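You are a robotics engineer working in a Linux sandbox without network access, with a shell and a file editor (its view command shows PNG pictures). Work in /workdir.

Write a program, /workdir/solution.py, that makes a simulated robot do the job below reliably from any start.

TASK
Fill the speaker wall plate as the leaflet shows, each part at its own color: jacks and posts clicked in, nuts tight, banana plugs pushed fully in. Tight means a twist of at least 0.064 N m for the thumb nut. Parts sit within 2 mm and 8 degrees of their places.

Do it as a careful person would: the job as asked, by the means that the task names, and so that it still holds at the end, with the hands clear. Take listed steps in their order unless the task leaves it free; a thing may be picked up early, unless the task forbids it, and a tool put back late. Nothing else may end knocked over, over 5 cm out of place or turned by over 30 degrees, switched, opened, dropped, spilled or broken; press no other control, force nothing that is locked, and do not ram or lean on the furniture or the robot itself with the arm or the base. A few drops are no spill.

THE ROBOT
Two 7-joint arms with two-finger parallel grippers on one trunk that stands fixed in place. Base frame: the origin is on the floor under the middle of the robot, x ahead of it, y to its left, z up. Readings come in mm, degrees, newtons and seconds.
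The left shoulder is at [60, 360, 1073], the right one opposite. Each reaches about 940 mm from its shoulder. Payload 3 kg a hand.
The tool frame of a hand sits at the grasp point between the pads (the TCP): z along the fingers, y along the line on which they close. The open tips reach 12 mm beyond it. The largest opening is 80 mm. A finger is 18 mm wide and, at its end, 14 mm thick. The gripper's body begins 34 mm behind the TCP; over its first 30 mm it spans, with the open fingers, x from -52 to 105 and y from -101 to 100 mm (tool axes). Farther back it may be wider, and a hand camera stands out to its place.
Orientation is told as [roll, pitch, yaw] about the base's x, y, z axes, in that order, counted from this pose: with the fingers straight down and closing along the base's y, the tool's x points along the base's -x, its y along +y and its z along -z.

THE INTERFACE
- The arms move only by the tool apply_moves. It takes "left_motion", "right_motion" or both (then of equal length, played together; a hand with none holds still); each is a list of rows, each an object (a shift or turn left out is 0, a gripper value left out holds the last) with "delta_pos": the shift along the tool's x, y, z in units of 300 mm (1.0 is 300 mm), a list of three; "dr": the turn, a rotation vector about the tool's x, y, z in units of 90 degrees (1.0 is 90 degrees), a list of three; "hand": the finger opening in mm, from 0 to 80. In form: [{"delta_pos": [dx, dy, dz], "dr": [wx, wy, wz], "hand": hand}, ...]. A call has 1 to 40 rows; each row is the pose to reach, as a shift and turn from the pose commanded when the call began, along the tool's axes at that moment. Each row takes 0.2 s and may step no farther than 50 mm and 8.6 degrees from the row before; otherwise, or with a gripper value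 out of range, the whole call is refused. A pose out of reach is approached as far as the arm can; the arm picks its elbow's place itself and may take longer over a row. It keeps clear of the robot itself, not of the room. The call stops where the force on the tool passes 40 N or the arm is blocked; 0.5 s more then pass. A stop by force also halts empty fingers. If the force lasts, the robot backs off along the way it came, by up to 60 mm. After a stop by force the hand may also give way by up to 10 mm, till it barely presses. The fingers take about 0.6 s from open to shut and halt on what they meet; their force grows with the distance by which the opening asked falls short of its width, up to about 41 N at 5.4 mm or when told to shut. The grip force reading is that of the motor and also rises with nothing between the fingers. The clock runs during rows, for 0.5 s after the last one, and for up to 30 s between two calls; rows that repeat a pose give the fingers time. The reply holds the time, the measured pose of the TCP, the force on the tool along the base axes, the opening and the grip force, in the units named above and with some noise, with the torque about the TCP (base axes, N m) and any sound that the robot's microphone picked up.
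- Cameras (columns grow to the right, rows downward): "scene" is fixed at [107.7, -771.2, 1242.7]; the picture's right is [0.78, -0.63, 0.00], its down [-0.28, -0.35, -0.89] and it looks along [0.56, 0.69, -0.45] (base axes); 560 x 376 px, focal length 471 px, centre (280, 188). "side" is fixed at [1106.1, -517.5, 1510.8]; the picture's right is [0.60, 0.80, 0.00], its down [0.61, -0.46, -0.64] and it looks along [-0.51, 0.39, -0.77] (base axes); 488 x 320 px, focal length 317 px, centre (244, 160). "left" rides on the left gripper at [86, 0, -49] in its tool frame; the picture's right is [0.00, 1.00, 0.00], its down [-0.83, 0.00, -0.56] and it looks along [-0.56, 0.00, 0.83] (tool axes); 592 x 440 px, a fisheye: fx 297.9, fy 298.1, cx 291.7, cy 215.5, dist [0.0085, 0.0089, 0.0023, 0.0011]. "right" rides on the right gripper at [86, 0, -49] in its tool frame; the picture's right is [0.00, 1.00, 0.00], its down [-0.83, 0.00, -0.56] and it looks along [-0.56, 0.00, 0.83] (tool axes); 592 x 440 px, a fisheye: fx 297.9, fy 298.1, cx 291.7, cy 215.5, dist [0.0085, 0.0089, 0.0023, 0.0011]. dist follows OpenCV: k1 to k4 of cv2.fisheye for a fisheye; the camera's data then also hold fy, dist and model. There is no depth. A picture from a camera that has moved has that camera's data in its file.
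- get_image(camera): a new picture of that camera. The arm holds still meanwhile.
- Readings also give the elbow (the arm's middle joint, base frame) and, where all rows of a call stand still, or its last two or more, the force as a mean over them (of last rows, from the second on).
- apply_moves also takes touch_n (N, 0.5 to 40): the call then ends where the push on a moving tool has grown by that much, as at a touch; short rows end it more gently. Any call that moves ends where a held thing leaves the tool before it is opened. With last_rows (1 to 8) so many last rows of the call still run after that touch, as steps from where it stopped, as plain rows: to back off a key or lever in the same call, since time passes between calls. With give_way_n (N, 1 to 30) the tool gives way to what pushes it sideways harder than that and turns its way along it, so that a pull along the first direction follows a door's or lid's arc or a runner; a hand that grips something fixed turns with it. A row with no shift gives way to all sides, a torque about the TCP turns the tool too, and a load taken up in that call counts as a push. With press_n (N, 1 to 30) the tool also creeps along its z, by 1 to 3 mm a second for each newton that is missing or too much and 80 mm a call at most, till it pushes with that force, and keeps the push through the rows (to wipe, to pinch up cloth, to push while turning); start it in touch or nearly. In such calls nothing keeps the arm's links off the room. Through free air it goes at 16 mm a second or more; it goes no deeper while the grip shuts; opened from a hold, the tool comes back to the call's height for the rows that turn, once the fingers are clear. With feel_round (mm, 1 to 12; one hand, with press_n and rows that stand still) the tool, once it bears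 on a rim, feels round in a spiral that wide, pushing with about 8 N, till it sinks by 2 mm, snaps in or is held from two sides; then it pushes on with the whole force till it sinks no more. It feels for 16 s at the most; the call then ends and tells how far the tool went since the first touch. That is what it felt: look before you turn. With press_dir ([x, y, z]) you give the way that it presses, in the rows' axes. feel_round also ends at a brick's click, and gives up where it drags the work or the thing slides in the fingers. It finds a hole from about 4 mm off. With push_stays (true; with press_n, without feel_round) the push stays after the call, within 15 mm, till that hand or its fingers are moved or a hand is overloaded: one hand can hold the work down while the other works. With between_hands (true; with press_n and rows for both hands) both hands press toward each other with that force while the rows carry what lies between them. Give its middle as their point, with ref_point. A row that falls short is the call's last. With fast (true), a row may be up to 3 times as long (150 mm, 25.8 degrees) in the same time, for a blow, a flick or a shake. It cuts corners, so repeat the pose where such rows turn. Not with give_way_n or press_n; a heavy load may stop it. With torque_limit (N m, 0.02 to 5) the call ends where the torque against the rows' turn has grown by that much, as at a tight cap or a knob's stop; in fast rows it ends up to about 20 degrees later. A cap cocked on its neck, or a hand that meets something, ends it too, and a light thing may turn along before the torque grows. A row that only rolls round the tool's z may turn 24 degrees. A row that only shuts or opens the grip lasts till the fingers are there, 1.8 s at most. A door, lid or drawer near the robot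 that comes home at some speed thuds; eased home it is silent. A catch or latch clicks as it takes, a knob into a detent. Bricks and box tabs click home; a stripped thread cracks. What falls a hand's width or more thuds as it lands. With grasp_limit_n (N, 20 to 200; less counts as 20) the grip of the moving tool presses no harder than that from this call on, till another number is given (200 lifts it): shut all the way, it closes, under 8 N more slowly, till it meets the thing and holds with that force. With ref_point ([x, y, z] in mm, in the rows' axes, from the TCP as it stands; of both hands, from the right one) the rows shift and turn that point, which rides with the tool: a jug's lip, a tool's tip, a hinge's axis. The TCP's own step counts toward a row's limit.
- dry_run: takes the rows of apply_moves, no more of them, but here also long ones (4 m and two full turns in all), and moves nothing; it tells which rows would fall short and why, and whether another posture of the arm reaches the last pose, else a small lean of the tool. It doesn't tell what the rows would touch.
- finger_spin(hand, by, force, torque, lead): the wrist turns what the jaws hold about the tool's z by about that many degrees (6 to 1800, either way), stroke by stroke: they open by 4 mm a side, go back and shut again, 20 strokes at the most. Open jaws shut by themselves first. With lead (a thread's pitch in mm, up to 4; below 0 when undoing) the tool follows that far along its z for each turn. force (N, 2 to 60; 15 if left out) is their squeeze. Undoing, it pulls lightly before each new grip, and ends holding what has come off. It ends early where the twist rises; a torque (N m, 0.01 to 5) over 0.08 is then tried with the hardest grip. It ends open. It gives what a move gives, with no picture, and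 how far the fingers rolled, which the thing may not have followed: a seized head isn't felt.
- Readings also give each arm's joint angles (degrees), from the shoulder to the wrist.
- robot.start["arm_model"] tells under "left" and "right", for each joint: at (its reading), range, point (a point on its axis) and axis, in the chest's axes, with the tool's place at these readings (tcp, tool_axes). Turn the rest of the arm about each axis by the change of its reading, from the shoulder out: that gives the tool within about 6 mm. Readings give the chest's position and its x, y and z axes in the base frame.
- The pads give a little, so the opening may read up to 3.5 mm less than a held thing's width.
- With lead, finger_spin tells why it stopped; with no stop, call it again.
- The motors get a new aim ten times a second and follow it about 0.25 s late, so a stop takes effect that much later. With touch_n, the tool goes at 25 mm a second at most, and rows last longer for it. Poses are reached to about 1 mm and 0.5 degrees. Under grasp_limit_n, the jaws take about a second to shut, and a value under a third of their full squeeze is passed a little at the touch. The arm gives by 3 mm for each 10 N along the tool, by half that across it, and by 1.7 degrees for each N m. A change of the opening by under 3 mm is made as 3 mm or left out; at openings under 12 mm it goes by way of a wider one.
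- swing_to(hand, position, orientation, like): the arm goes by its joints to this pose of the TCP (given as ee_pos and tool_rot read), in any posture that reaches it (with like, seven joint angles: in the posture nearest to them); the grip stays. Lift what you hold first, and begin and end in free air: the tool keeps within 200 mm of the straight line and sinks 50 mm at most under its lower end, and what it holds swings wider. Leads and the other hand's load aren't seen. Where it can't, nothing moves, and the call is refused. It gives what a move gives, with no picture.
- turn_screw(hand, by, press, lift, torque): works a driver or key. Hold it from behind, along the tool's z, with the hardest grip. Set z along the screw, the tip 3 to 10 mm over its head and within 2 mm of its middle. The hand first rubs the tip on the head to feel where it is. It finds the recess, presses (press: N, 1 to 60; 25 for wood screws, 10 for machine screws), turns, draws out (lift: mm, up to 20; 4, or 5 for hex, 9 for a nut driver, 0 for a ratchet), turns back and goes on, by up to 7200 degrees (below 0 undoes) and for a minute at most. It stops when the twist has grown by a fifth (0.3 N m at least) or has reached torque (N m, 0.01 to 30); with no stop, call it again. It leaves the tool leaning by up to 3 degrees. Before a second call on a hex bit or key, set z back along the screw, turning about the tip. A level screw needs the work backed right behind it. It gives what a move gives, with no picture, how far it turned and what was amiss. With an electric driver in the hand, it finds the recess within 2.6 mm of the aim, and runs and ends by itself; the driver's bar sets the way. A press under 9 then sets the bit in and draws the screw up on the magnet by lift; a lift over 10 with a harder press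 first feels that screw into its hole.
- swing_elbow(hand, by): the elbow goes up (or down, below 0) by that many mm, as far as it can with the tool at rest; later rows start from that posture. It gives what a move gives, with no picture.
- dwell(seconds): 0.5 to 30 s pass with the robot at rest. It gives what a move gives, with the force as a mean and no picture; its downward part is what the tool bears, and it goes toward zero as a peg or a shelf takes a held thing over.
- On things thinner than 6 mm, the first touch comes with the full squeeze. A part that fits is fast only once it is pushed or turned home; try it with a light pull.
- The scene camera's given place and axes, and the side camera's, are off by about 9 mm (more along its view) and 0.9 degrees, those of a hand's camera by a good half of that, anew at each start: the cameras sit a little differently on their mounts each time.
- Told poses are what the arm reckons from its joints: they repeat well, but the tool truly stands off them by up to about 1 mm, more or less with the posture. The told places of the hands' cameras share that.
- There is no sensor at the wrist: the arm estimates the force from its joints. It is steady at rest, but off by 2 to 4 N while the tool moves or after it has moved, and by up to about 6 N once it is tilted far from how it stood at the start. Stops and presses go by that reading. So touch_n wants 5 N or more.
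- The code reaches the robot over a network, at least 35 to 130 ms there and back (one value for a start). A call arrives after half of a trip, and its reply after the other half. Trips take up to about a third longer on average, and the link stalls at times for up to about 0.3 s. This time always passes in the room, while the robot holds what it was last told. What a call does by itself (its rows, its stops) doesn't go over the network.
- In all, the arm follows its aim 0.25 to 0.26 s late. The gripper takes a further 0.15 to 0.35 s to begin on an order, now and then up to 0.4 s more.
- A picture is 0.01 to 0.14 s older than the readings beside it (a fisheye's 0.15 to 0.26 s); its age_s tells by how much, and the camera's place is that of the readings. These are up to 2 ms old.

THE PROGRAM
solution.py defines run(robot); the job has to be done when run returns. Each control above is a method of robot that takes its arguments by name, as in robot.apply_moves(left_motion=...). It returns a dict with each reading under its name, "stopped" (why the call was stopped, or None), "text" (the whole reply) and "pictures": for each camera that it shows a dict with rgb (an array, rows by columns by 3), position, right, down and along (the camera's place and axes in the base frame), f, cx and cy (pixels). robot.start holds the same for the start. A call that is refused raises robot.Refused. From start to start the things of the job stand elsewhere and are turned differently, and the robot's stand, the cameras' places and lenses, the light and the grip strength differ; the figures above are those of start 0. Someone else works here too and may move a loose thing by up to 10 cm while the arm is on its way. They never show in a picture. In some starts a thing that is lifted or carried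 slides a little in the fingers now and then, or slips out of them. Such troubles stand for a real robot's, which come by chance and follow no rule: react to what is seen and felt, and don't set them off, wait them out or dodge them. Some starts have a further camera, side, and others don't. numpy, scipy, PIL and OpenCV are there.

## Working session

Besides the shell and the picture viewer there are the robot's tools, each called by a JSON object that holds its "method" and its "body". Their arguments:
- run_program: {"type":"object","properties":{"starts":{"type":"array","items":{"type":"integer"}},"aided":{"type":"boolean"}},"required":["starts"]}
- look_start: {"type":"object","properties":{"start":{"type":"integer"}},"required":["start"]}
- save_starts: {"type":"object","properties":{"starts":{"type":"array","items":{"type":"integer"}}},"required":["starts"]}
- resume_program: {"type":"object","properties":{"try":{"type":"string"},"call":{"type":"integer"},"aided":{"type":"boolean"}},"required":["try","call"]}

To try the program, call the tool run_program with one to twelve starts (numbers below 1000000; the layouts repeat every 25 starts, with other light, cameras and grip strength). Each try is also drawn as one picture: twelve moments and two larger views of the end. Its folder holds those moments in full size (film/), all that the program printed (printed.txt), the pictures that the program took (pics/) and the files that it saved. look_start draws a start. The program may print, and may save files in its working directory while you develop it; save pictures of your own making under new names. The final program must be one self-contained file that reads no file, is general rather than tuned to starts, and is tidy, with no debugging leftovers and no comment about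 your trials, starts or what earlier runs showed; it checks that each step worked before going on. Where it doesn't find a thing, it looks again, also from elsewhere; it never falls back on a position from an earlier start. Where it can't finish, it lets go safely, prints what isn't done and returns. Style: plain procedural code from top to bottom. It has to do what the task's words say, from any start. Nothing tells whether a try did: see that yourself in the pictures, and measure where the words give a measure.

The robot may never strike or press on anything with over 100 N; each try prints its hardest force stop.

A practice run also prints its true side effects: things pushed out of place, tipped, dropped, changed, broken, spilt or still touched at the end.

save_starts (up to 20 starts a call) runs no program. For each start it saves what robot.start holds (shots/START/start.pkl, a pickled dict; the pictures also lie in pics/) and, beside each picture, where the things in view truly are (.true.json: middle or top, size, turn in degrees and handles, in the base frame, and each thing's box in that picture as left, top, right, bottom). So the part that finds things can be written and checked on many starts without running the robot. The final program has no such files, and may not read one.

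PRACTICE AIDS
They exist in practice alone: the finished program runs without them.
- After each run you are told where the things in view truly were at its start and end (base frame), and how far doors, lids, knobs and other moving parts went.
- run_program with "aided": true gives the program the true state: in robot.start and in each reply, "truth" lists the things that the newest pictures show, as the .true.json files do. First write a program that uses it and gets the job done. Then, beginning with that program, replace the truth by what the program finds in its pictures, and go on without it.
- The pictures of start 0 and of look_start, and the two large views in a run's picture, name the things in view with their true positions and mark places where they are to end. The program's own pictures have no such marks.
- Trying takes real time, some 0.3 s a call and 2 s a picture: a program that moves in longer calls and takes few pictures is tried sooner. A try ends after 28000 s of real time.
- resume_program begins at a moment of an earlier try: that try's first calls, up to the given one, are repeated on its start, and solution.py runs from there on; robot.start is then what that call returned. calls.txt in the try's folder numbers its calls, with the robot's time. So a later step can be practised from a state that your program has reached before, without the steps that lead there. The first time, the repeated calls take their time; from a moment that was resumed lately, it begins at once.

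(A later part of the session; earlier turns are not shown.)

{"method": "run_program", "body": {"starts": [128,131,133,134,136,140,145,126,137,144,125,138], "aided": true}}

```text
start 128: the program ran to its end; ended at 1693 s after 963 calls; force stops 0; side effects: none; picture: runs/040_start128/film.png
truly, at the start (base frame, mm): insulating bushing middle [625.0, -49.0, 747.0], turned -179.0 degrees; banana plug middle [760.0, -363.0, 767.0], turned -90.0 degrees; insulating bushing middle [801.0, 238.0, 747.0], turned 68.0 degrees; banana plug middle [760.0, -271.0, 767.0], turned -90.0 degrees; insulating bushing middle [545.0, -123.0, 747.0], turned 134.0 degrees; banana plug middle [760.0, -409.0, 767.0], turned -90.0 degrees; insulating bushing middle [773.0, -218.0, 747.0], turned 63.0 degrees; banana plug middle [760.0, -317.0, 767.0], turned -90.0 degrees; binding post middle [725.0, 137.0, 762.0], turned -90.0 degrees; thumb nut middle [632.0, -216.0, 748.0], turned -60.0 degrees; binding post middle [691.0, 259.0, 749.0], turned -161.0 degrees; thumb nut middle [825.0, -432.0, 748.0], turned 111.0 degrees; binding post middle [749.0, 45.0, 749.0], turned 150.0 degrees; thumb nut middle [618.0, -151.0, 748.0], turned -34.0 degrees; binding post middle [755.0, 183.0, 749.0], turned -118.0 degrees; thumb nut middle [565.0, -332.0, 748.0], turned 105.0 degrees
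truly, at the end (base frame, mm): insulating bushing middle [712.0, -142.0, 786.0], turned 162.0 degrees; banana plug middle [712.0, -142.0, 826.0], turned -70.0 degrees; insulating bushing middle [712.0, -38.0, 786.0], turned 105.0 degrees; banana plug middle [712.0, -38.0, 826.0], turned -85.0 degrees; insulating bushing middle [760.0, -142.0, 786.0], turned 139.0 degrees; banana plug middle [761.0, -38.0, 826.0], turned -70.0 degrees; insulating bushing middle [760.0, -38.0, 786.0], turned -16.0 degrees; banana plug middle [760.0, -142.0, 826.0], turned -85.0 degrees; binding post middle [712.0, -38.0, 793.0], turned -84.0 degrees; thumb nut middle [713.0, -142.0, 811.0], turned -75.0 degrees; binding post middle [713.0, -142.0, 793.0], turned 90.0 degrees; thumb nut middle [712.0, -38.0, 811.0], turned -155.0 degrees; binding post middle [760.0, -142.0, 794.0], turned 110.0 degrees; thumb nut middle [760.0, -38.0, 811.0], turned -62.0 degrees; binding post middle [760.0, -38.0, 793.0], turned 37.0 degrees; thumb nut middle [760.0, -142.0, 811.0], turned 125.0 degrees
the fingers closed to 26 mm on a post of 44 mm
the fingers closed to 25 mm on a post of 44 mm

start 131: the program ran to its end; ended at 1780 s after 1067 calls; force stops 0; side effects: none; picture: runs/040_start131/film.png
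truly, at the start (base frame, mm): insulating bushing middle [598.0, -32.0, 747.0], turned 52.0 degrees; banana plug middle [710.0, -363.0, 767.0], turned -90.0 degrees; insulating bushing middle [641.0, 71.0, 747.0], turned 144.0 degrees; banana plug middle [710.0, -271.0, 767.0], turned -90.0 degrees; insulating bushing middle [613.0, -139.0, 747.0], turned -101.0 degrees; banana plug middle [710.0, -409.0, 767.0], turned -90.0 degrees; insulating bushing middle [810.0, -23.0, 747.0], turned 33.0 degrees; banana plug middle [710.0, -317.0, 767.0], turned -90.0 degrees; binding post middle [675.0, 137.0, 762.0], turned -90.0 degrees; thumb nut middle [739.0, -220.0, 748.0], turned -95.0 degrees; binding post middle [714.0, 236.0, 749.0], turned -85.0 degrees; thumb nut middle [682.0, -449.0, 748.0], turned -58.0 degrees; binding post middle [708.0, 90.0, 749.0], turned 75.0 degrees; thumb nut middle [594.0, -194.0, 748.0], turned 91.0 degrees; binding post middle [710.0, 177.0, 749.0], turned 139.0 degrees; thumb nut middle [624.0, -261.0, 748.0], turned -75.0 degrees
truly, at the end (base frame, mm): insulating bushing middle [662.0, -38.0, 786.0], turned 5.0 degrees; banana plug middle [662.0, -38.0, 826.0], turned -70.0 degrees; insulating bushing middle [710.0, -38.0, 786.0], turned 101.0 degrees; banana plug middle [662.0, -142.0, 826.0], turned -65.0 degrees; insulating bushing middle [662.0, -142.0, 786.0], turned -80.0 degrees; banana plug middle [710.0, -38.0, 826.0], turned -70.0 degrees; insulating bushing middle [710.0, -142.0, 786.0], turned 36.0 degrees; banana plug middle [710.0, -142.0, 826.0], turned -84.0 degrees; binding post middle [662.0, -38.0, 794.0], turned -97.0 degrees; thumb nut middle [662.0, -142.0, 811.0], turned -165.0 degrees; binding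 post middle [662.0, -142.0, 794.0], turned 110.0 degrees; thumb nut middle [662.0, -38.0, 811.0], turned 52.0 degrees; binding post middle [710.0, -142.0, 794.0], turned 94.0 degrees; thumb nut middle [710.0, -38.0, 811.0], turned 80.0 degrees; binding post middle [710.0, -38.0, 794.0], turned 94.0 degrees; thumb nut middle [710.0, -142.0, 811.0], turned -86.0 degrees
the jack is no longer between the fingers
the bushing is not where it was
the bushing is not where it was
a post was heard to come loose
a post was heard to come loose

start 133: the program ran to its end; ended at 961 s after 557 calls; force stops 0; side effects: spkpost is still touched; picture: runs/040_start133/film.png
truly, at the start (base frame, mm): insulating bushing middle [619.0, 43.0, 747.0], turned -65.0 degrees; banana plug middle [510.0, -363.0, 767.0], turned -90.0 degrees; insulating bushing middle [683.0, 187.0, 747.0], turned -53.0 degrees; banana plug middle [510.0, -271.0, 767.0], turned -90.0 degrees; insulating bushing middle [327.0, -96.0, 747.0], turned -29.0 degrees; banana plug middle [510.0, -409.0, 767.0], turned -90.0 degrees; insulating bushing middle [288.0, -39.0, 747.0], turned -102.0 degrees; banana plug middle [510.0, -317.0, 767.0], turned -90.0 degrees; binding post middle [500.0, 129.0, 749.0], turned -106.0 degrees; thumb nut middle [317.0, -312.0, 748.0], turned 98.0 degrees; binding post middle [443.0, 260.0, 749.0], turned 10.0 degrees; thumb nut middle [442.0, -442.0, 748.0], turned -67.0 degrees; binding post middle [411.0, 49.0, 749.0], turned -161.0 degrees; thumb nut middle [324.0, -148.0, 748.0], turned -85.0 degrees; binding post middle [501.0, 225.0, 749.0], turned -94.0 degrees; thumb nut middle [451.0, -371.0, 748.0], turned -78.0 degrees
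truly, at the end (base frame, mm): insulating bushing middle [510.0, -142.0, 786.0], turned -90.0 degrees; banana plug middle [510.0, -363.0, 767.0], turned -90.0 degrees; insulating bushing middle [462.0, -143.0, 786.0], turned 111.0 degrees; banana plug middle [510.0, -271.0, 767.0], turned -90.0 degrees; insulating bushing middle [462.0, -38.0, 786.0], turned -30.0 degrees; banana plug middle [510.0, -409.0, 767.0], turned -90.0 degrees; insulating bushing middle [510.0, -38.0, 786.0], turned -107.0 degrees; banana plug middle [510.0, -317.0, 767.0], turned -90.0 degrees; binding post middle [400.0, -7.0, 868.0], turned 90.0 degrees; thumb nut middle [317.0, -312.0, 748.0], turned 98.0 degrees; binding post middle [462.0, -38.0, 794.0], turned 130.0 degrees; thumb nut middle [442.0, -442.0, 748.0], turned -67.0 degrees; binding post middle [510.0, -38.0, 794.0], turned -130.0 degrees; thumb nut middle [324.0, -148.0, 748.0], turned -85.0 degrees; binding post middle [510.0, -142.0, 794.0], turned -130.0 degrees; thumb nut middle [451.0, -371.0, 748.0], turned -78.0 degrees
the bushing is no longer between the fingers
the fingers closed to 25 mm on a post of 45 mm
the left arm did not get to [ 380.  490. 1000.]
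the left arm did not get to [ 380.  490. 1000.]
the left arm did not get to [ 380.  490. 1000.]
the left arm did not get to [ 380.  490. 1000.]
the left arm did not get to [ 380.  490. 1000.]
the left arm did not get to [ 380.  490. 1000.]
stopped for debugging

start 134: the program ran to its end; ended at 1536 s after 921 calls; force stops 0; side effects: none; picture: runs/040_start134/film.png
truly, at the start (base frame, mm): insulating bushing middle [575.0, 22.0, 749.0], turned 99.0 degrees; banana plug middle [660.0, -413.0, 767.0], turned -90.0 degrees; insulating bushing middle [505.0, -42.0, 747.0], turned 64.0 degrees; banana plug middle [660.0, -321.0, 767.0], turned -90.0 degrees; insulating bushing middle [521.0, 163.0, 747.0], turned -21.0 degrees; banana plug middle [660.0, -459.0, 767.0], turned -90.0 degrees; insulating bushing middle [555.0, -285.0, 747.0], turned 126.0 degrees; banana plug middle [660.0, -367.0, 767.0], turned -90.0 degrees; binding post middle [658.0, 104.0, 749.0], turned 80.0 degrees; thumb nut middle [465.0, -310.0, 748.0], turned -110.0 degrees; binding post middle [513.0, 214.0, 749.0], turned 15.0 degrees; thumb nut middle [585.0, -361.0, 748.0], turned -162.0 degrees; binding post middle [641.0, 3.0, 749.0], turned 29.0 degrees; thumb nut middle [557.0, -154.0, 748.0], turned -48.0 degrees; binding post middle [660.0, 149.0, 749.0], turned 47.0 degrees; thumb nut middle [483.0, -381.0, 748.0], turned -99.0 degrees
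truly, at the end (base frame, mm): insulating bushing middle [660.0, -88.0, 786.0], turned 75.0 degrees; banana plug middle [612.0, -88.0, 826.0], turned -70.0 degrees; insulating bushing middle [660.0, -192.0, 786.0], turned 26.0 degrees; banana plug middle [612.0, -192.0, 826.0], turned -85.0 degrees; insulating bushing middle [612.0, -88.0, 786.0], turned -67.0 degrees; banana plug middle [660.0, -88.0, 826.0], turned -70.0 degrees; insulating bushing middle [612.0, -192.0, 786.0], turned 143.0 degrees; banana plug middle [660.0, -192.0, 826.0], turned -70.0 degrees; binding post middle [612.0, -88.0, 793.0], turned -138.0 degrees; thumb nut middle [612.0, -88.0, 811.0], turned -112.0 degrees; binding post middle [612.0, -192.0, 793.0], turned 106.0 degrees; thumb nut middle [612.0, -192.0, 811.0], turned -146.0 degrees; binding post middle [660.0, -192.0, 794.0], turned 58.0 degrees; thumb nut middle [660.0, -88.0, 811.0], turned -34.0 degrees; binding post middle [660.0, -88.0, 793.0], turned -84.0 degrees; thumb nut middle [660.0, -192.0, 811.0], turned -131.0 degrees
a post was heard to come loose

start 136: the program ran to its end; ended at 1807 s after 1016 calls; force stops 0; side effects: none; picture: runs/040_start136/film.png
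truly, at the start (base frame, mm): insulating bushing middle [518.0, -145.0, 747.0], turned 147.0 degrees; banana plug middle [660.0, -513.0, 767.0], turned -90.0 degrees; insulating bushing middle [498.0, 59.0, 747.0], turned -34.0 degrees; banana plug middle [660.0, -421.0, 767.0], turned -90.0 degrees; insulating bushing middle [497.0, -255.0, 747.0], turned 162.0 degrees; banana plug middle [660.0, -559.0, 767.0], turned -90.0 degrees; insulating bushing middle [718.0, 99.0, 747.0], turned 127.0 degrees; banana plug middle [660.0, -467.0, 767.0], turned -90.0 degrees; binding post middle [625.0, -13.0, 762.0], turned -90.0 degrees; thumb nut middle [446.0, -396.0, 748.0], turned -53.0 degrees; binding post middle [580.0, 82.0, 749.0], turned 63.0 degrees; thumb nut middle [723.0, -477.0, 748.0], turned -179.0 degrees; binding post middle [661.0, -36.0, 749.0], turned 61.0 degrees; thumb nut middle [548.0, -353.0, 748.0], turned -152.0 degrees; binding post middle [655.0, 47.0, 749.0], turned -119.0 degrees; thumb nut middle [608.0, -566.0, 748.0], turned -60.0 degrees
truly, at the end (base frame, mm): insulating bushing middle [660.0, -188.0, 786.0], turned 151.0 degrees; banana plug middle [612.0, -292.0, 826.0], turned -75.0 degrees; insulating bushing middle [660.0, -292.0, 786.0], turned -83.0 degrees; banana plug middle [612.0, -188.0, 826.0], turned -70.0 degrees; insulating bushing middle [612.0, -188.0, 786.0], turned 168.0 degrees; banana plug middle [660.0, -292.0, 826.0], turned -75.0 degrees; insulating bushing middle [612.0, -292.0, 786.0], turned 94.0 degrees; banana plug middle [660.0, -188.0, 826.0], turned -70.0 degrees; binding post middle [612.0, -188.0, 793.0], turned -109.0 degrees; thumb nut middle [612.0, -188.0, 811.0], turned -33.0 degrees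; binding post middle [612.0, -292.0, 794.0], turned 90.0 degrees; thumb nut middle [612.0, -292.0, 811.0], turned -163.0 degrees; binding post middle [660.0, -188.0, 793.0], turned 94.0 degrees; thumb nut middle [660.0, -188.0, 811.0], turned -147.0 degrees; binding post middle [660.0, -292.0, 794.0], turned 91.0 degrees; thumb nut middle [660.0, -292.0, 811.0], turned -60.0 degrees

start 140: the program ran to its end; ended at 1731 s after 972 calls; force stops 0; side effects: none; picture: runs/040_start140/film.png
truly, at the start (base frame, mm): insulating bushing middle [754.0, 121.0, 747.0], turned 118.0 degrees; banana plug middle [760.0, -313.0, 767.0], turned -90.0 degrees; insulating bushing middle [642.0, 0.0, 747.0], turned -117.0 degrees; banana plug middle [760.0, -221.0, 767.0], turned -90.0 degrees; insulating bushing middle [569.0, 241.0, 747.0], turned -63.0 degrees; banana plug middle [760.0, -359.0, 767.0], turned -90.0 degrees; insulating bushing middle [550.0, 118.0, 747.0], turned 148.0 degrees; banana plug middle [760.0, -267.0, 767.0], turned -90.0 degrees; binding post middle [760.0, 210.0, 749.0], turned 74.0 degrees; thumb nut middle [664.0, -262.0, 748.0], turned -10.0 degrees; binding post middle [725.0, 279.0, 762.0], turned -90.0 degrees; thumb nut middle [632.0, -364.0, 748.0], turned -102.0 degrees; binding post middle [828.0, 5.0, 749.0], turned 143.0 degrees; thumb nut middle [646.0, -149.0, 748.0], turned -14.0 degrees; binding post middle [725.0, 233.0, 762.0], turned -90.0 degrees; thumb nut middle [563.0, -287.0, 748.0], turned 158.0 degrees
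truly, at the end (base frame, mm): insulating bushing middle [712.0, 12.0, 786.0], turned 120.0 degrees; banana plug middle [711.0, -92.0, 826.0], turned -70.0 degrees; insulating bushing middle [760.0, -92.0, 786.0], turned -118.0 degrees; banana plug middle [712.0, 12.0, 826.0], turned -85.0 degrees; insulating bushing middle [760.0, 12.0, 786.0], turned -63.0 degrees; banana plug middle [760.0, -92.0, 826.0], turned -70.0 degrees; insulating bushing middle [711.0, -92.0, 786.0], turned 119.0 degrees; banana plug middle [760.0, 12.0, 826.0], turned -85.0 degrees; binding post middle [711.0, -92.0, 794.0], turned 94.0 degrees; thumb nut middle [711.0, -92.0, 811.0], turned -22.0 degrees; binding post middle [712.0, 12.0, 794.0], turned -91.0 degrees; thumb nut middle [712.0, 12.0, 811.0], turned -76.0 degrees; binding post middle [760.0, -92.0, 793.0], turned 99.0 degrees; thumb nut middle [760.0, -92.0, 811.0], turned -21.0 degrees; binding post middle [760.0, 12.0, 794.0], turned -91.0 degrees; thumb nut middle [760.0, 12.0, 811.0], turned -177.0 degrees
the fingers closed to 0 mm on a post of 16 mm
the left hand met something 30 mm before its aim

start 145: the program ran to its end; ended at 1463 s after 846 calls; force stops 0; side effects: spkplug is still touched; picture: runs/040_start145/film.png
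truly, at the start (base frame, mm): insulating bushing middle [387.0, 2.0, 747.0], turned -88.0 degrees; banana plug middle [560.0, -413.0, 767.0], turned -90.0 degrees; insulating bushing middle [482.0, 99.0, 747.0], turned 19.0 degrees; banana plug middle [560.0, -321.0, 767.0], turned -90.0 degrees; insulating bushing middle [635.0, 126.0, 747.0], turned 0.0 degrees; banana plug middle [560.0, -459.0, 767.0], turned -90.0 degrees; insulating bushing middle [623.0, -64.0, 747.0], turned 143.0 degrees; banana plug middle [560.0, -367.0, 767.0], turned -90.0 degrees; binding post middle [477.0, 45.0, 749.0], turned -85.0 degrees; thumb nut middle [522.0, -301.0, 748.0], turned 79.0 degrees; binding post middle [619.0, 190.0, 749.0], turned 37.0 degrees; thumb nut middle [389.0, -420.0, 748.0], turned -52.0 degrees; binding post middle [559.0, 21.0, 749.0], turned 35.0 degrees; thumb nut middle [505.0, -369.0, 748.0], turned -134.0 degrees; binding post middle [525.0, 133.0, 762.0], turned -90.0 degrees; thumb nut middle [365.0, -354.0, 748.0], turned -144.0 degrees
truly, at the end (base frame, mm): insulating bushing middle [512.0, -88.0, 786.0], turned -83.0 degrees; banana plug middle [560.0, -413.0, 767.0], turned -90.0 degrees; insulating bushing middle [560.0, -192.0, 786.0], turned -29.0 degrees; banana plug middle [512.0, -192.0, 870.0], turned -86.0 degrees; insulating bushing middle [560.0, -88.0, 786.0], turned -39.0 degrees; banana plug middle [560.0, -459.0, 767.0], turned -90.0 degrees; insulating bushing middle [512.0, -193.0, 786.0], turned 130.0 degrees; banana plug middle [560.0, -367.0, 767.0], turned -90.0 degrees; binding post middle [512.0, -88.0, 794.0], turned -130.0 degrees; thumb nut middle [512.0, -88.0, 811.0], turned 163.0 degrees; binding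 post middle [513.0, -193.0, 793.0], turned 3.0 degrees; thumb nut middle [513.0, -193.0, 811.0], turned -139.0 degrees; binding post middle [560.0, -192.0, 793.0], turned 88.0 degrees; thumb nut middle [560.0, -192.0, 811.0], turned -135.0 degrees; binding post middle [560.0, -88.0, 794.0], turned -84.0 degrees; thumb nut middle [560.0, -88.0, 811.0], turned -124.0 degrees
the jack is not where it was
a post was heard to come loose
there is no room to set the plug down
there is no room to set the plug down
there is no room to set the plug down
there is no room to set the plug down
there is no room to set the plug down
there is no room to set the plug down
stopped for debugging

start 126: the program ran to its end; ended at 793 s after 433 calls; force stops 0; side effects: spkjack purple on the floor; picture: runs/040_start126/film.png
truly, at the start (base frame, mm): insulating bushing middle [765.0, 46.0, 747.0], turned 106.0 degrees; banana plug middle [760.0, -463.0, 767.0], turned -90.0 degrees; insulating bushing middle [652.0, -77.0, 747.0], turned -30.0 degrees; banana plug middle [760.0, -371.0, 767.0], turned -90.0 degrees; insulating bushing middle [605.0, 28.0, 747.0], turned 152.0 degrees; banana plug middle [760.0, -509.0, 767.0], turned -90.0 degrees; insulating bushing middle [747.0, -324.0, 747.0], turned 17.0 degrees; banana plug middle [760.0, -417.0, 767.0], turned -90.0 degrees; binding post middle [725.0, 37.0, 762.0], turned -90.0 degrees; thumb nut middle [677.0, -432.0, 748.0], turned 105.0 degrees; binding post middle [746.0, 172.0, 749.0], turned 145.0 degrees; thumb nut middle [730.0, -554.0, 748.0], turned -50.0 degrees; binding post middle [726.0, -48.0, 749.0], turned 165.0 degrees; thumb nut middle [668.0, -320.0, 748.0], turned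 -127.0 degrees; binding post middle [725.0, 83.0, 762.0], turned -90.0 degrees; thumb nut middle [576.0, -456.0, 748.0], turned -19.0 degrees
truly, at the end (base frame, mm): insulating bushing middle [765.0, 46.0, 747.0], turned 106.0 degrees; banana plug middle [760.0, -463.0, 767.0], turned -90.0 degrees; insulating bushing middle [652.0, -77.0, 747.0], turned -30.0 degrees; banana plug middle [760.0, -371.0, 767.0], turned -90.0 degrees; insulating bushing middle [605.0, 28.0, 747.0], turned 152.0 degrees; banana plug middle [760.0, -509.0, 767.0], turned -90.0 degrees; insulating bushing middle [747.0, -324.0, 747.0], turned 17.0 degrees; banana plug middle [760.0, -417.0, 767.0], turned -90.0 degrees; binding post middle [725.0, 37.0, 762.0], turned -90.0 degrees; thumb nut middle [677.0, -432.0, 748.0], turned 105.0 degrees; binding post middle [746.0, 172.0, 749.0], turned 145.0 degrees; thumb nut middle [730.0, -554.0, 748.0], turned -50.0 degrees; binding post middle [726.0, -48.0, 749.0], turned 165.0 degrees; thumb nut middle [668.0, -320.0, 748.0], turned -127.0 degrees; binding post middle [725.0, 83.0, 762.0], turned -90.0 degrees; thumb nut middle [576.0, -456.0, 748.0], turned -19.0 degrees
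the jack is no longer between the fingers
the jack is not where it was
no loose purple jack is to be seen
the top of the jack is -5 mm from where it belongs
no loose purple jack is to be seen
the top of the jack is -6 mm from where it belongs
no loose purple jack is to be seen
the top of the jack is -7 mm from where it belongs
no loose purple jack is to be seen
the top of the jack is -6 mm from where it belongs
stopped for debugging

start 137: the program ran to its end; ended at 1756 s after 1008 calls; force stops 1, the hardest at 40 N; side effects: none; picture: runs/040_start137/film.png
truly, at the start (base frame, mm): insulating bushing middle [380.0, 41.0, 747.0], turned 177.0 degrees; banana plug middle [510.0, -363.0, 767.0], turned -90.0 degrees; insulating bushing middle [572.0, -64.0, 747.0], turned -53.0 degrees; banana plug middle [510.0, -271.0, 767.0], turned -90.0 degrees; insulating bushing middle [601.0, 45.0, 747.0], turned -117.0 degrees; banana plug middle [510.0, -409.0, 767.0], turned -90.0 degrees; insulating bushing middle [375.0, -268.0, 747.0], turned 158.0 degrees; banana plug middle [510.0, -317.0, 767.0], turned -90.0 degrees; binding post middle [475.0, 137.0, 762.0], turned -90.0 degrees; thumb nut middle [576.0, -341.0, 748.0], turned 3.0 degrees; binding post middle [593.0, 223.0, 749.0], turned 2.0 degrees; thumb nut middle [455.0, -446.0, 748.0], turned -86.0 degrees; binding post middle [467.0, 48.0, 749.0], turned -7.0 degrees; thumb nut middle [410.0, -138.0, 748.0], turned -176.0 degrees; binding post middle [509.0, 168.0, 749.0], turned -64.0 degrees; thumb nut middle [442.0, -395.0, 748.0], turned 175.0 degrees
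truly, at the end (base frame, mm): insulating bushing middle [510.0, -142.0, 786.0], turned 108.0 degrees; banana plug middle [462.0, -38.0, 826.0], turned -50.0 degrees; insulating bushing middle [462.0, -142.0, 786.0], turned -128.0 degrees; banana plug middle [461.0, -143.0, 826.0], turned -85.0 degrees; insulating bushing middle [510.0, -38.0, 786.0], turned -115.0 degrees; banana plug middle [510.0, -142.0, 826.0], turned -70.0 degrees; insulating bushing middle [462.0, -38.0, 786.0], turned 166.0 degrees; banana plug middle [510.0, -38.0, 826.0], turned -65.0 degrees; binding post middle [462.0, -37.0, 793.0], turned -116.0 degrees; thumb nut middle [462.0, -37.0, 811.0], turned -2.0 degrees; binding post middle [461.0, -143.0, 793.0], turned 96.0 degrees; thumb nut middle [461.0, -143.0, 811.0], turned 26.0 degrees; binding post middle [510.0, -143.0, 793.0], turned -135.0 degrees; thumb nut middle [510.0, -143.0, 811.0], turned -170.0 degrees; binding post middle [510.0, -38.0, 794.0], turned -103.0 degrees; thumb nut middle [510.0, -38.0, 811.0], turned -143.0 degrees
the post is no longer between the fingers
the post is no longer between the fingers
the post is no longer between the fingers

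start 144: the program ran to its end; ended at 1592 s after 893 calls; force stops 0; side effects: none; picture: runs/040_start144/film.png
truly, at the start (base frame, mm): insulating bushing middle [575.0, 3.0, 749.0], turned 84.0 degrees; banana plug middle [710.0, -463.0, 767.0], turned -90.0 degrees; insulating bushing middle [566.0, -64.0, 747.0], turned 179.0 degrees; banana plug middle [710.0, -371.0, 767.0], turned -90.0 degrees; insulating bushing middle [483.0, 37.0, 747.0], turned -137.0 degrees; banana plug middle [710.0, -509.0, 767.0], turned -90.0 degrees; insulating bushing middle [793.0, -174.0, 747.0], turned -24.0 degrees; banana plug middle [710.0, -417.0, 767.0], turned -90.0 degrees; binding post middle [675.0, 37.0, 762.0], turned -90.0 degrees; thumb nut middle [615.0, -417.0, 748.0], turned -97.0 degrees; binding post middle [553.0, 137.0, 749.0], turned -138.0 degrees; thumb nut middle [632.0, -585.0, 748.0], turned 97.0 degrees; binding post middle [717.0, -62.0, 749.0], turned 169.0 degrees; thumb nut middle [580.0, -376.0, 748.0], turned -56.0 degrees; binding post middle [645.0, 91.0, 749.0], turned 110.0 degrees; thumb nut middle [661.0, -438.0, 748.0], turned -92.0 degrees
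truly, at the end (base frame, mm): insulating bushing middle [710.0, -242.0, 786.0], turned 109.0 degrees; banana plug middle [661.0, -242.0, 826.0], turned -70.0 degrees; insulating bushing middle [662.0, -138.0, 786.0], turned 169.0 degrees; banana plug middle [662.0, -138.0, 826.0], turned -70.0 degrees; insulating bushing middle [710.0, -138.0, 786.0], turned -161.0 degrees; banana plug middle [711.0, -242.0, 826.0], turned -55.0 degrees; insulating bushing middle [662.0, -242.0, 786.0], turned -35.0 degrees; banana plug middle [710.0, -138.0, 826.0], turned -70.0 degrees; binding post middle [662.0, -138.0, 793.0], turned -104.0 degrees; thumb nut middle [662.0, -138.0, 811.0], turned -76.0 degrees; binding post middle [662.0, -242.0, 794.0], turned 110.0 degrees; thumb nut middle [662.0, -242.0, 811.0], turned -154.0 degrees; binding post middle [710.0, -138.0, 793.0], turned 109.0 degrees; thumb nut middle [711.0, -242.0, 811.0], turned -37.0 degrees; binding post middle [711.0, -242.0, 794.0], turned 110.0 degrees; thumb nut middle [710.0, -138.0, 811.0], turned -71.0 degrees
the fingers closed to 0 mm on a jack of 14 mm
the jack is not where it was

start 125: the program ran to its end; ended at 1585 s after 915 calls; force stops 0; side effects: none; picture: runs/040_start125/film.png
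truly, at the start (base frame, mm): insulating bushing middle [592.0, -109.0, 747.0], turned -105.0 degrees; banana plug middle [760.0, -463.0, 767.0], turned -90.0 degrees; insulating bushing middle [716.0, -58.0, 747.0], turned -85.0 degrees; banana plug middle [760.0, -371.0, 767.0], turned -90.0 degrees; insulating bushing middle [551.0, 55.0, 747.0], turned -102.0 degrees; banana plug middle [760.0, -509.0, 767.0], turned -90.0 degrees; insulating bushing middle [870.0, -192.0, 747.0], turned -77.0 degrees; banana plug middle [760.0, -417.0, 767.0], turned -90.0 degrees; binding post middle [757.0, 22.0, 749.0], turned -114.0 degrees; thumb nut middle [715.0, -322.0, 748.0], turned -25.0 degrees; binding post middle [850.0, 81.0, 749.0], turned -103.0 degrees; thumb nut middle [552.0, -475.0, 748.0], turned -162.0 degrees; binding post middle [651.0, -57.0, 749.0], turned 10.0 degrees; thumb nut middle [543.0, -286.0, 748.0], turned -111.0 degrees; binding post middle [689.0, 30.0, 749.0], turned 73.0 degrees; thumb nut middle [659.0, -368.0, 748.0], turned -117.0 degrees
truly, at the end (base frame, mm): insulating bushing middle [712.0, -138.0, 786.0], turned -101.0 degrees; banana plug middle [711.0, -242.0, 826.0], turned -70.0 degrees; insulating bushing middle [712.0, -242.0, 786.0], turned -153.0 degrees; banana plug middle [712.0, -138.0, 826.0], turned -71.0 degrees; insulating bushing middle [760.0, -138.0, 786.0], turned -113.0 degrees; banana plug middle [760.0, -242.0, 826.0], turned -90.0 degrees; insulating bushing middle [760.0, -242.0, 786.0], turned 119.0 degrees; banana plug middle [760.0, -138.0, 826.0], turned -70.0 degrees; binding post middle [712.0, -242.0, 794.0], turned 110.0 degrees; thumb nut middle [712.0, -242.0, 811.0], turned -96.0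 degrees; binding post middle [712.0, -138.0, 794.0], turned 109.0 degrees; thumb nut middle [712.0, -138.0, 811.0], turned -130.0 degrees; binding post middle [760.0, -139.0, 793.0], turned 93.0 degrees; thumb nut middle [760.0, -139.0, 811.0], turned -122.0 degrees; binding post middle [760.0, -242.0, 794.0], turned 148.0 degrees; thumb nut middle [760.0, -242.0, 811.0], turned -118.0 degrees
the post is no longer between the fingers

start 138: the program ran to its end; ended at 254 s after 138 calls; force stops 1, the hardest at 40 N; side effects: spkjack purple is still touched; picture: runs/040_start138/film.png
truly, at the start (base frame, mm): insulating bushing middle [612.0, 106.0, 747.0], turned 167.0 degrees; banana plug middle [510.0, -363.0, 767.0], turned -90.0 degrees; insulating bushing middle [577.0, -76.0, 747.0], turned -5.0 degrees; banana plug middle [510.0, -271.0, 767.0], turned -90.0 degrees; insulating bushing middle [400.0, -61.0, 747.0], turned 79.0 degrees; banana plug middle [510.0, -409.0, 767.0], turned -90.0 degrees; insulating bushing middle [399.0, -15.0, 747.0], turned -42.0 degrees; banana plug middle [510.0, -317.0, 767.0], turned -90.0 degrees; binding post middle [516.0, 146.0, 749.0], turned 67.0 degrees; thumb nut middle [390.0, -206.0, 748.0], turned -116.0 degrees; binding post middle [433.0, 173.0, 749.0], turned -56.0 degrees; thumb nut middle [298.0, -387.0, 748.0], turned 32.0 degrees; binding post middle [512.0, 48.0, 749.0], turned -113.0 degrees; thumb nut middle [329.0, -260.0, 748.0], turned 79.0 degrees; binding post middle [513.0, 191.0, 749.0], turned -131.0 degrees; thumb nut middle [544.0, -342.0, 748.0], turned 67.0 degrees
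truly, at the end (base frame, mm): insulating bushing middle [612.0, 106.0, 747.0], turned 167.0 degrees; banana plug middle [510.0, -363.0, 767.0], turned -90.0 degrees; insulating bushing middle [577.0, -76.0, 747.0], turned -5.0 degrees; banana plug middle [510.0, -271.0, 767.0], turned -90.0 degrees; insulating bushing middle [400.0, -61.0, 747.0], turned 79.0 degrees; banana plug middle [510.0, -409.0, 767.0], turned -90.0 degrees; insulating bushing middle [399.0, -15.0, 747.0], turned -42.0 degrees; banana plug middle [510.0, -317.0, 767.0], turned -90.0 degrees; binding post middle [516.0, 146.0, 749.0], turned 67.0 degrees; thumb nut middle [390.0, -206.0, 748.0], turned -116.0 degrees; binding post middle [433.0, 173.0, 749.0], turned -56.0 degrees; thumb nut middle [298.0, -387.0, 748.0], turned 32.0 degrees; binding post middle [512.0, 48.0, 749.0], turned -113.0 degrees; thumb nut middle [329.0, -260.0, 748.0], turned 79.0 degrees; binding post middle [513.0, 191.0, 749.0], turned -131.0 degrees; thumb nut middle [544.0, -342.0, 748.0], turned 67.0 degrees
the jack is not where it was
the right arm did not get to [ 380. -490. 1001.]
the right arm did not get to [ 380. -490. 1001.]
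the right arm did not get to [ 380. -490. 1001.]
the right arm did not get to [ 380. -490. 1001.]
the right arm did not get to [ 380. -490. 1001.]
the right arm did not get to [ 380. -490. 1001.]
stopped for debugging
```

```bash
cd /workdir; dev/lg 040_start138 60 135 260 | grep -v survey | head -120
```

```text
60 t115/254 option left green jack top fit [550. 139. 774.] lean 0 twist 25 open 30/18 cost 1.6 room 88
61 t117/255 mv l 2 [549.2 138.3 803.4] e [-0.5 -0.5 -0.4] 0.3 F [1.4, -0.2, 0.9] o 29.9 ['stops so far: 1, the hardest at 40 N']
62 t119/257 mv l 8 [550. 139.1 773.5] e [ 0.3 0.3 -0.3] 0.1 F [1.8, 0.3, 1.7] o 29.9 {T8} ['stops so far: 1, the hardest at 40 N']
63 t121/259 mv l 1 [550. 139. 773.6] e [ 0.3 0.2 -0.2] 0.1 F [1.8, 0.4, 1.7] o 18.2 {G20} ['stops so far: 1, the hardest at 40 N']
64 t122/260 mv l 1 [550. 139. 773.6] e [ 0.3 0.2 -0.2] 0.1 F [1.8, 0.3, 1.8] o 17.9 {G200} ['stops so far: 1, the hardest at 40 N']
65 t124/262 mv l 4 [550.2 138.4 818.9] e [ 0.5 -0.4 0.1] 0.1 F [1.8, 0.4, -0.8] o 17.9 ['stops so far: 1, the hardest at 40 N']
65 t124/262 STEP goals 19 held [('jack', 'fit'), None]
67 t127/268 mv l 13 [453.4 -90.5 842.6] e [ 0.1 -0. 0.4] 0.1 F [2.2, 0.2, -0.1] o 17.9 ['stops so far: 1, the hardest at 40 N']
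68 t127/270 fits [(np.float64(0.64), array([ 0.2, -0.2, 0. ])), (np.float64(0.65), array([-0.1, -0.2, 0.3])), (np.float64(0.17), array([-0.1, -0.2, 4.8]))]
68 t127/270 held jack match 0.65 shift [-0.12 -0.21 0.26] turn [ 0.15 0.78 -0.02] tilt 1 
68 t127/270 marks 0.98 [-0.41 -0.48 -0. ] [ 0.02 0. -0.02]
69 t129/272 mv l 3 [451.8 -91.1 821.8] e [-0.8 -0.3 -0.4] 0.1 F [2.0, 0.3, 0.7] o 17.9 ['stops so far: 1, the hardest at 40 N']
70 t130/273 mv l 2 [453.2 -90.3 822.2] e [0.6 0.5 0.5] 0.1 F [1.3, 0.4, 0.5] o 17.9 ['stops so far: 1, the hardest at 40 N']
71 t131/275 mv l 2 [453.2 -90.2 821. ] e [ 0.6 0.6 -0.2] 0.1 F [1.3, 0.4, 1.0] o 17.9 ['stops so far: 1, the hardest at 40 N']
72 t132/276 mv l 2 [452.8 -91.1 820.9] e [ 0.2 -0.3 0.2] 0.1 F [1.7, 0.6, 0.7] o 17.9 ['stops so far: 1, the hardest at 40 N']
73 t134/279 mv l 18 [452.6 -90.7 812.6] e [-0.1 0.2 17.9] 0.0 F [2.3, 0.7, 3.1] o 17.9 {T6} ['stops so far: 1, the hardest at 40 N', "stop8 's line, as far along as the tool got"]
74 t136/281 mv l 12 [452.3 -90.7 810.3] e [-0.3 0. 15.6] 0.0 F [2.4, -0.1, -1.0] o 17.9 {T6} ['stops so far: 1, the hardest at 40 N', "stop4 's line, as far along as the tool got"]
75 t137/283 mv l 11 [452.4 -90.8 806.9] e [ 0.1 -0.1 12.2] 0.0 F [2.2, 0.6, 1.4] o 17.9 {T6} ['stops so far: 1, the hardest at 40 N', "stop6 's line, as far along as the tool got"]
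75 t137/283 lowered 6.2 [-0.14 -0.03 0. ]
76 t138/284 mv l 1 [452.4 -90.8 806.9] e [0. 0. 0.] 0.0 F [2.2, 0.8, 2.2] o 26.0 {G200} ['stops so far: 1, the hardest at 40 N']
77 t139/286 mv l 3 [452. -90.5 834.8] e [-0.4 0.3 -0.1] 0.0 F [1.5, -0.1, 1.1] o 26.0 ['stops so far: 1, the hardest at 40 N']
77 t139/286 STEP goals 19 held [None, None]
78 t142/288 swung right [-29. -31. 7. 160. 5. 51. -26.] [ 380. -490. 1000.]
80 t143/289 mv l 2 [453.5 -90.7 847.3] e [ 0.5 -0.2 0.7] 0.1 F [2.4, -0.8, 0.6] o 0.0 ['stops so far: 1, the hardest at 40 N']
81 t143/291 marks 0.99 [-0.52 -0.7 -0.19] [ 0.02 -0. -0.01]
82 t144/292 mv l 2 [452.6 -91.4 837.8] e [ 0.2 -0.2 0.2] 0.1 F [1.7, -0.7, 1.1] o 0.0 ['stops so far: 1, the hardest at 40 N']
83 t148/295 mv l 21 [452.3 -91.9 819.2] e [-0.2 -0.6 11.6] 0.0 F [1.3, 0.1, 1.6] o 0.0 {T5} ['stops so far: 1, the hardest at 40 N', "stop16 's line, as far along as the tool got"]
83 t148/295 top of jack 5.6
84 t151/299 mv l 13 [452.6 -91.9 813.2] e [ 2.7 -2.7 12. ] 0.6 F [3.3, -0.2, 23.0] o 0.0 {T28} ['heard: snap', 'stops so far: 1, the hardest at 40 N']
85 t152/301 mv l 3 [452.6 -90.9 813.4] e [0. 1. 0.2] 0.2 F [1.8, 0.8, 1.1] o 0.0 ['stops so far: 1, the hardest at 40 N']
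85 t152/301 pressed to -0.2
86 t154/302 mv l 3 [452.7 -91. 833.7] e [0.1 0.9 0.5] 0.2 F [1.8, 0.9, -0.6] o 0.0 ['stops so far: 1, the hardest at 40 N']
86 t154/302 STEP goals 18 held [None, None]
87 t160/309 mv l 20 [ 378.4 489.8 1001.4] e [-1.6 -0.2 0.6] 0.2 F [1.6, -1.6, -1.3] o 0.0 ['stops so far: 1, the hardest at 40 N']
88 t160/310 option right blue jack anyhow move [561. 49. 755.] lean 0 twist 46 open 31/19 cost 36.8 room 23
89 t164/313 mv r 16 [560.8 48.3 890.3] e [ 0.2 -0.5 -0. ] 0.1 F [-1.5, 0.6, 0.0] o 31.1 ['stops so far: 1, the hardest at 40 N']
91 t166/316 mv r 3 [560.2 48.5 820.7] e [-0.4 -0.3 0.4] 0.2 F [-3.0, -1.3, 0.1] o 31.1 ['stops so far: 1, the hardest at 40 N']
92 t166/320 again white bushing [-43.9 35.5 55.1] tilt 90 head -133 share 0.63 match 0.21 
92 t166/320 SETBACK the jack is not where it was
92 t166/320 STEP goals 18 held [None, None]
93 t174/327 mv r 20 [ 379.9 -489.8 999.1] e [-0.1 0.2 -1.7] 0.2 F [-0.9, -1.4, -0.2] o 31.1 ['stops so far: 1, the hardest at 40 N']
94 t174/328 option left purple jack anyhow move [716. 164. 758.] lean 24 twist -52 open 46/34 cost 41.0 room 7
95 t178/331 mv l 18 [715.1 164.6 893. ] e [-0.5 0.5 0.1] 0.2 F [2.3, -0.1, 0.7] o 45.8 ['stops so far: 1, the hardest at 40 N']
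97 t180/334 mv l 3 [715.6 164.3 823.3] e [-0. 0.2 0.4] 0.2 F [0.4, 0.3, 1.4] o 45.8 ['stops so far: 1, the hardest at 40 N']
98 t180/337 again purple jack [231.4 255.6 10. ] tilt 87 head -149 share 0.56 match 0.27 
99 t180/340 option left purple jack anyhow move [719. 164. 758.] lean 24 twist -47 open 45/33 cost 37.1 room 7
100 t182/341 mv l 2 [718.9 164.5 788.1] e [-0.1 0.2 0.2] 0.3 F [0.4, -0.4, 0.7] o 45.8 ['stops so far: 1, the hardest at 40 N']
101 t184/343 mv l 8 [718.8 163.5 757.9] e [-0.2 -0.8 0. ] 0.1 F [0.4, -1.1, 1.6] o 45.8 {T8} ['stops so far: 1, the hardest at 40 N']
102 t186/345 mv l 1 [718.9 163.6 757.9] e [-0.1 -0.7 0. ] 0.1 F [0.2, -1.0, 1.5] o 34.3 {G20} ['stops so far: 1, the hardest at 40 N']
103 t187/347 mv l 4 [718.7 163.8 803.1] e [-0.3 -0.5 0.2] 0.1 F [0.4, -0.5, -0.4] o 34.3 ['stops so far: 1, the hardest at 40 N']
103 t187/347 STEP goals 18 held [('jack', 'move'), None]
105 t195/358 mv l 30 [413.5 64.5 821.5] e [ 0.1 -0.7 0.7] 0.3 F [2.1, 1.2, 2.0] o 34.3 ['stops so far: 1, the hardest at 40 N']
106 t198/363 mv l 13 [334.3 24.2 783.7] e [ 0.1 -0.3 0.2] 0.1 F [1.2, 1.4, 1.0] o 34.3 ['stops so far: 1, the hardest at 40 N']
107 t203/369 mv l 22 [334.9 23.9 757.6] e [ 0.7 -0.5 6.1] 0.2 F [1.9, 1.0, 1.6] o 34.3 {T6} ['stops so far: 1, the hardest at 40 N', "stop21 's line, as far along as the tool got"]
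108 t204/371 mv l 1 [334.9 23.8 757.6] e [ 0. -0.1 0. ] 0.2 F [1.7, 1.0, 1.2] o 42.1 {G200} ['stops so far: 1, the hardest at 40 N']
109 t206/372 mv l 4 [334.5 23.9 802.2] e [-0.4 0. -0.4] 0.2 F [2.1, -0.7, -0.4] o 42.1 ['stops so far: 1, the hardest at 40 N']
109 t206/372 STEP goals 18 held [None, None]
110 t212/379 mv l 30 [367.8 370.2 980.5] e [-0.6 0.1 0.3] 0.4 F [0.4, 0.6, -0.1] o 42.1 ['stops so far: 1, the hardest at 40 N']
111 t215/381 mv l 12 [ 378.9 489.5 1001.1] e [-1.1 -0.5 0.3] 0.2 F [1.1, -1.8, 0.7] o 42.1 ['stops so far: 1, the hardest at 40 N']
112 t215/382 option right purple jack foot hand over [325. 21. 755.] lean 0 twist -40 open 31/14 cost 12.8 room 288
113 t219/385 mv r 15 [324.8 20.7 889.4] e [-0.5 0. -0.9] 0.2 F [-0.2, -2.4, 0.4] o 31.1 ['stops so far: 1, the hardest at 40 N']
115 t220/390 mv r 3 [324.7 20.6 819.8] e [-0.6 -0.1 -0.5] 0.2 F [-1.3, -2.0, 0.9] o 31.1 ['stops so far: 1, the hardest at 40 N']
116 t220/392 again purple jack [-150.8 114.5 10.2] tilt 80 head 9 share 0.84 match 0.58 
117 t220/393 option right purple jack foot hand over [326. 23. 756.] lean 8 twist -48 open 30/14 cost 13.4 room 296
118 t222/394 mv r 3 [325.5 23.1 786. ] e [-0.2 0.2 -0.4] 0.4 F [-2.6, -0.9, 0.0] o 31.1 ['stops so far: 1, the hardest at 40 N']
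119 t224/396 mv r 8 [325.7 22.8 756.3] e [ 0. -0.1 -0.1] 0.1 F [-1.2, 0.5, 2.0] o 31.1 {T8} ['stops so far: 1, the hardest at 40 N']
120 t226/398 mv r 1 [325.8 22.9 756.4] e [ 0.1 -0. -0. ] 0.2 F [-1.3, 0.7, 1.4] o 15.9 {G20} ['stops so far: 1, the hardest at 40 N']
121 t227/399 mv r 1 [325.8 22.9 756.4] e [ 0.1 -0. -0. ] 0.2 F [-1.4, 0.6, 1.6] o 15.6 {G200} ['stops so far: 1, the hardest at 40 N']
122 t228/401 mv r 4 [325.8 22.8 801. ] e [ 0.1 -0.1 -0.4] 0.1 F [-1.7, 0.0, -2.3] o 15.6 ['stops so far: 1, the hardest at 40 N']
122 t228/401 STEP goals 18 held [None, ('jack', 'hand over')]
123 t233/408 mv r 21 [399.9 0.3 841.6] e [-0.1 0.3 0.1] 0.3 F [-2.6, -1.5, -1.6] o 15.6 ['stops so far: 1, the hardest at 40 N']
124 t236/413 mv l 12 [540.3 130.2 941.7] e [0.3 0.2 0.9] 0.1 F [1.7, -0.3, -0.6] o 32.2 ['stops so far: 1, the hardest at 40 N']
125 t239/417 mv l 12 [399.6 60.3 893.2] e [-0.3 0.3 -0.5] 0.1 F [0.5, 1.0, 2.2] o 32.2 ['stops so far: 1, the hardest at 40 N']
126 t239/419 fits [(np.float64(0.55), array([-0.5, 0.6, 1.2])), (np.float64(0.57), array([-0.4, 0.5, 1.3])), (np.float64(0.58), array([-0.3, 0.4, 1.4]))]
126 t239/419 held jack match 0.58 shift [-0.33 0.43 1.41] turn [-0.11 1.42 0.03] tilt 45 
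127 t241/421 mv l 2 [399.6 38.1 866.9] e [0.3 0.4 0. ] 0.3 F [0.6, 1.4, 1.2] o 32.2 ['stops so far: 1, the hardest at 40 N']
128 t243/424 mv l 7 [398.9 22.9 853.3] e [-0.4 -0.6 0.5] 0.1 F [-0.5, 1.0, 1.0] o 32.2 {T8} ['stops so far: 1, the hardest at 40 N']
129 t244/426 mv l 1 [398.8 23.3 853. ] e [-0.5 -0.2 0.2] 0.1 F [-0.4, 1.2, 0.9] o 18.4 {G20} ['stops so far: 1, the hardest at 40 N']
130 t246/428 mv l 1 [398.8 23.3 853. ] e [-0.5 -0.2 0.2] 0.1 F [-0.3, 1.0, 0.9] o 18.2 {G200} ['stops so far: 1, the hardest at 40 N']
131 t247/430 mv r 1 [399.8 0.2 841.6] e [-0.1 0.1 0. ] 0.2 F [-2.2, -2.1, 0.3] o 23.7 {G200} ['stops so far: 1, the hardest at 40 N']
132 t248/432 mv r 4 [399.7 -37.5 881.3] e [-0.3 0.4 0. ] 0.2 F [-0.4, -0.5, -1.5] o 23.7 ['stops so far: 1, the hardest at 40 N']
133 t250/435 mv r 22 [ 393.5 -179.8 944.2] e [ 13.5 310.2 -56.6] 67.9 F [-1.4, 1.2, -2.2] o 23.7 ['right hand out of reach, approached as far as the arm can: row 8 (row 8: joint 5, 6 at its end (1 is at the shoulder); short by 19.0 mm and 4.0 degrees)', 'stops
133 t250/435 SETBACK the right arm did not get to [ 380. -490. 1001.]
133 t250/435 STEP goals 18 held [('jack', 'fit'), None]
134 t251/437 mv r 15 [ 392.1 -186.8 944.6] e [ 12.1 303.2 -56.2] 66.3 F [-1.5, 0.7, -1.6] o 23.7 ['right hand out of reach, approached as far as the arm can: row 1 (row 1: joint 5, 6, 7 at its end (1 is at the shoulder); short by 19.0 mm and 4.0 degrees)', 'st
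134 t251/437 SETBACK the right arm did not get to [ 380. -490. 1001.]
134 t251/437 STEP goals 18 held [('jack', 'move'), None]
135 t252/438 mv r 15 [ 390.9 -194.1 944.7] e [ 10.9 295.9 -56.1] 64.1 F [-3.1, -0.1, -0.9] o 23.7 ['right hand out of reach, approached as far as the arm can: row 1 (row 1: joint 5, 6, 7 at its end (1 is at the shoulder); short by 19.0 mm and 4.0 degrees)', 's
135 t252/438 SETBACK the right arm did not get to [ 380. -490. 1001.]
135 t252/438 STEP goals 18 held [('jack', 'move'), None]
```

```bash
cd /workdir; dev/lg 040_start133 515 548 260 | head -70
```

```text
515 t888/1453 mv r 26 [504.4 129.6 889.7] e [-2.7 1. -0.2] 0.2 F [0.2, -1.4, 1.2] o 57.0 
517 t890/1457 mv r 3 [505.8 128.9 820.4] e [-1.3 0.3 0.5] 0.2 F [-0.6, -1.6, 1.4] o 57.0 
518 t890/1459 again black post [ 12.9 215.5 7.8] tilt 88 head 85 share 0.91 match 0.58 | true off [ 1.3 -0.1 0.8] tilt 90 yaw 88.0
519 t890/1464 option right black post anyhow move [511. 125. 757.] lean 16 twist 132 open 56/44 cost 43.3 room 41
520 t893/1465 mv r 4 [510.3 125.1 787.1] e [-0.4 0.1 0.2] 0.3 F [-0.9, -1.0, 1.6] o 57.0 
521 t895/1468 mv r 8 [510.5 125.5 757. ] e [-0.2 0.5 0.1] 0.1 F [-1.3, -0.6, 2.1] o 57.0 {T8} 
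522 t897/1469 mv r 1 [510.7 125.4 757.1] e [0. 0.4 0.2] 0.1 F [-1.2, -0.6, 2.1] o 44.5 {G20} 
523 t898/1472 mv r 4 [510.2 125.2 801.8] e [-0.5 0.2 -0.1] 0.1 F [-0.4, -1.8, 0.4] o 44.5 
523 t898/1472 STEP goals 9 held [None, ('post', 'move')]
525 t904/1484 mv r 24 [340.3 -10.4 782.1] e [-0.4 0.5 -0.8] 0.1 F [0.6, -2.0, 2.3] o 44.5 
526 t909/1492 mv r 22 [340.6 -10. 756.8] e [0.1 0.7 5.9] 0.1 F [-0.9, -1.4, 4.0] o 44.5 {T6} ["stop20 's line, as far along as the tool got"]
527 t910/1493 mv r 1 [340.4 -10.5 756.8] e [-0.2 -0.5 0. ] 0.1 F [0.0, -1.7, 2.1] o 52.5 {G200} 
528 t912/1495 mv r 4 [340.2 -10.9 801.9] e [-0.4 -0.9 0.1] 0.1 F [-0.2, -0.9, -0.8] o 52.5 
528 t912/1495 STEP goals 9 held [None, None]
529 t914/1497 swung left [-29. -31. 8. 160. 5. 50. -26.] [381. 490. 999.]
530 t918/1502 mv r 18 [ 379.3 -490.5 999.7] e [-0.7 -0.5 -0.7] 0.1 F [-1.1, -0.6, 3.3] o 52.5 
531 t918/1502 option left black post foot hand over [346. 1. 755.] lean 0 twist 21 open 29/17 cost 11.7 room 248
532 t922/1506 mv l 15 [347.4 1. 891.8] e [1.7 0.1 1.9] 0.2 F [-1.3, 0.0, 0.8] o 29.5 
534 t923/1509 mv l 3 [346.4 0.3 820.5] e [ 0.7 -0.6 0.6] 0.2 F [-0.6, -0.4, 1.6] o 29.5 
535 t923/1511 again black post [-141.1 88.5 8.5] tilt 90 head -26 share 0.81 match 0.50 | true off [-0.4 -0.2 0.1] tilt 90 yaw -27.0
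536 t923/1512 option left black post foot hand over [341. 0. 757.] lean 24 twist 31 open 29/17 cost 13.4 room 274
537 t927/1515 mv l 5 [341.9 -0.1 787.8] e [ 0.8 -0.4 0.3] 0.2 F [-0.4, -0.6, 0.5] o 29.5 
538 t929/1517 mv l 8 [341.6 0.1 756.7] e [ 0.5 -0.2 -0.8] 0.1 F [0.3, -0.4, -1.6] o 29.5 {T8} 
539 t931/1520 mv l 1 [341.7 0. 756.7] e [ 0.6 -0.3 -0.8] 0.1 F [0.4, -0.5, -1.5] o 16.8 {G20} 
540 t932/1522 mv l 1 [341.6 0. 756.7] e [ 0.5 -0.3 -0.8] 0.1 F [0.3, -0.4, -1.5] o 16.8 {G200} 
541 t934/1524 mv l 4 [340.9 0.5 802.4] e [-0.2 0.2 -0.1] 0.1 F [-1.4, -0.6, -0.2] o 16.8 
541 t934/1524 STEP goals 9 held [('post', 'hand over'), None]
542 t938/1533 mv l 20 [400.2 0.4 872.7] e [0.2 0.4 0.1] 0.1 F [-0.6, -2.9, 2.0] o 16.8 
543 t942/1538 mv r 12 [ 539.7 -129.7 940.2] e [-0.3 0.3 -0.2] 0.1 F [-1.6, -1.8, 1.2] o 21.6 
544 t945/1544 mv r 14 [400.1 -73.1 910.8] e [-0.1 -0.3 -0.2] 0.3 F [1.9, -2.6, 3.2] o 21.6 
545 t945/1546 fits [(np.float64(0.3), array([0.1, 0.1, 0.8])), (np.float64(0.3), array([-0.2, -0.2, 1. ])), (np.float64(0.09), array([-0.1, 0.2, 4.3]))]
545 t945/1546 held post match 0.30 shift [0.1 0.09 0.78] turn [ 0.01 -0.96 0.02] tilt 56 | true off [0. 0.2 0.1] tilt 57 yaw -90.0
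546 t946/1548 mv r 2 [400.3 -44. 892.1] e [ 0.3 -0.1 0. ] 0.3 F [0.2, -2.2, 3.6] o 21.6 
547 t948/1552 mv r 7 [400.4 -27.4 880.6] e [ 0.4 -0.1 -0.3] 0.3 F [-0.5, -3.3, 4.2] o 21.6 {T8} 
548 t950/1555 mv r 1 [400.3 -27.4 881.1] e [ 0.3 -0.1 0.2] 0.1 F [0.5, -2.6, 4.3] o 8.3 {G20} 
```

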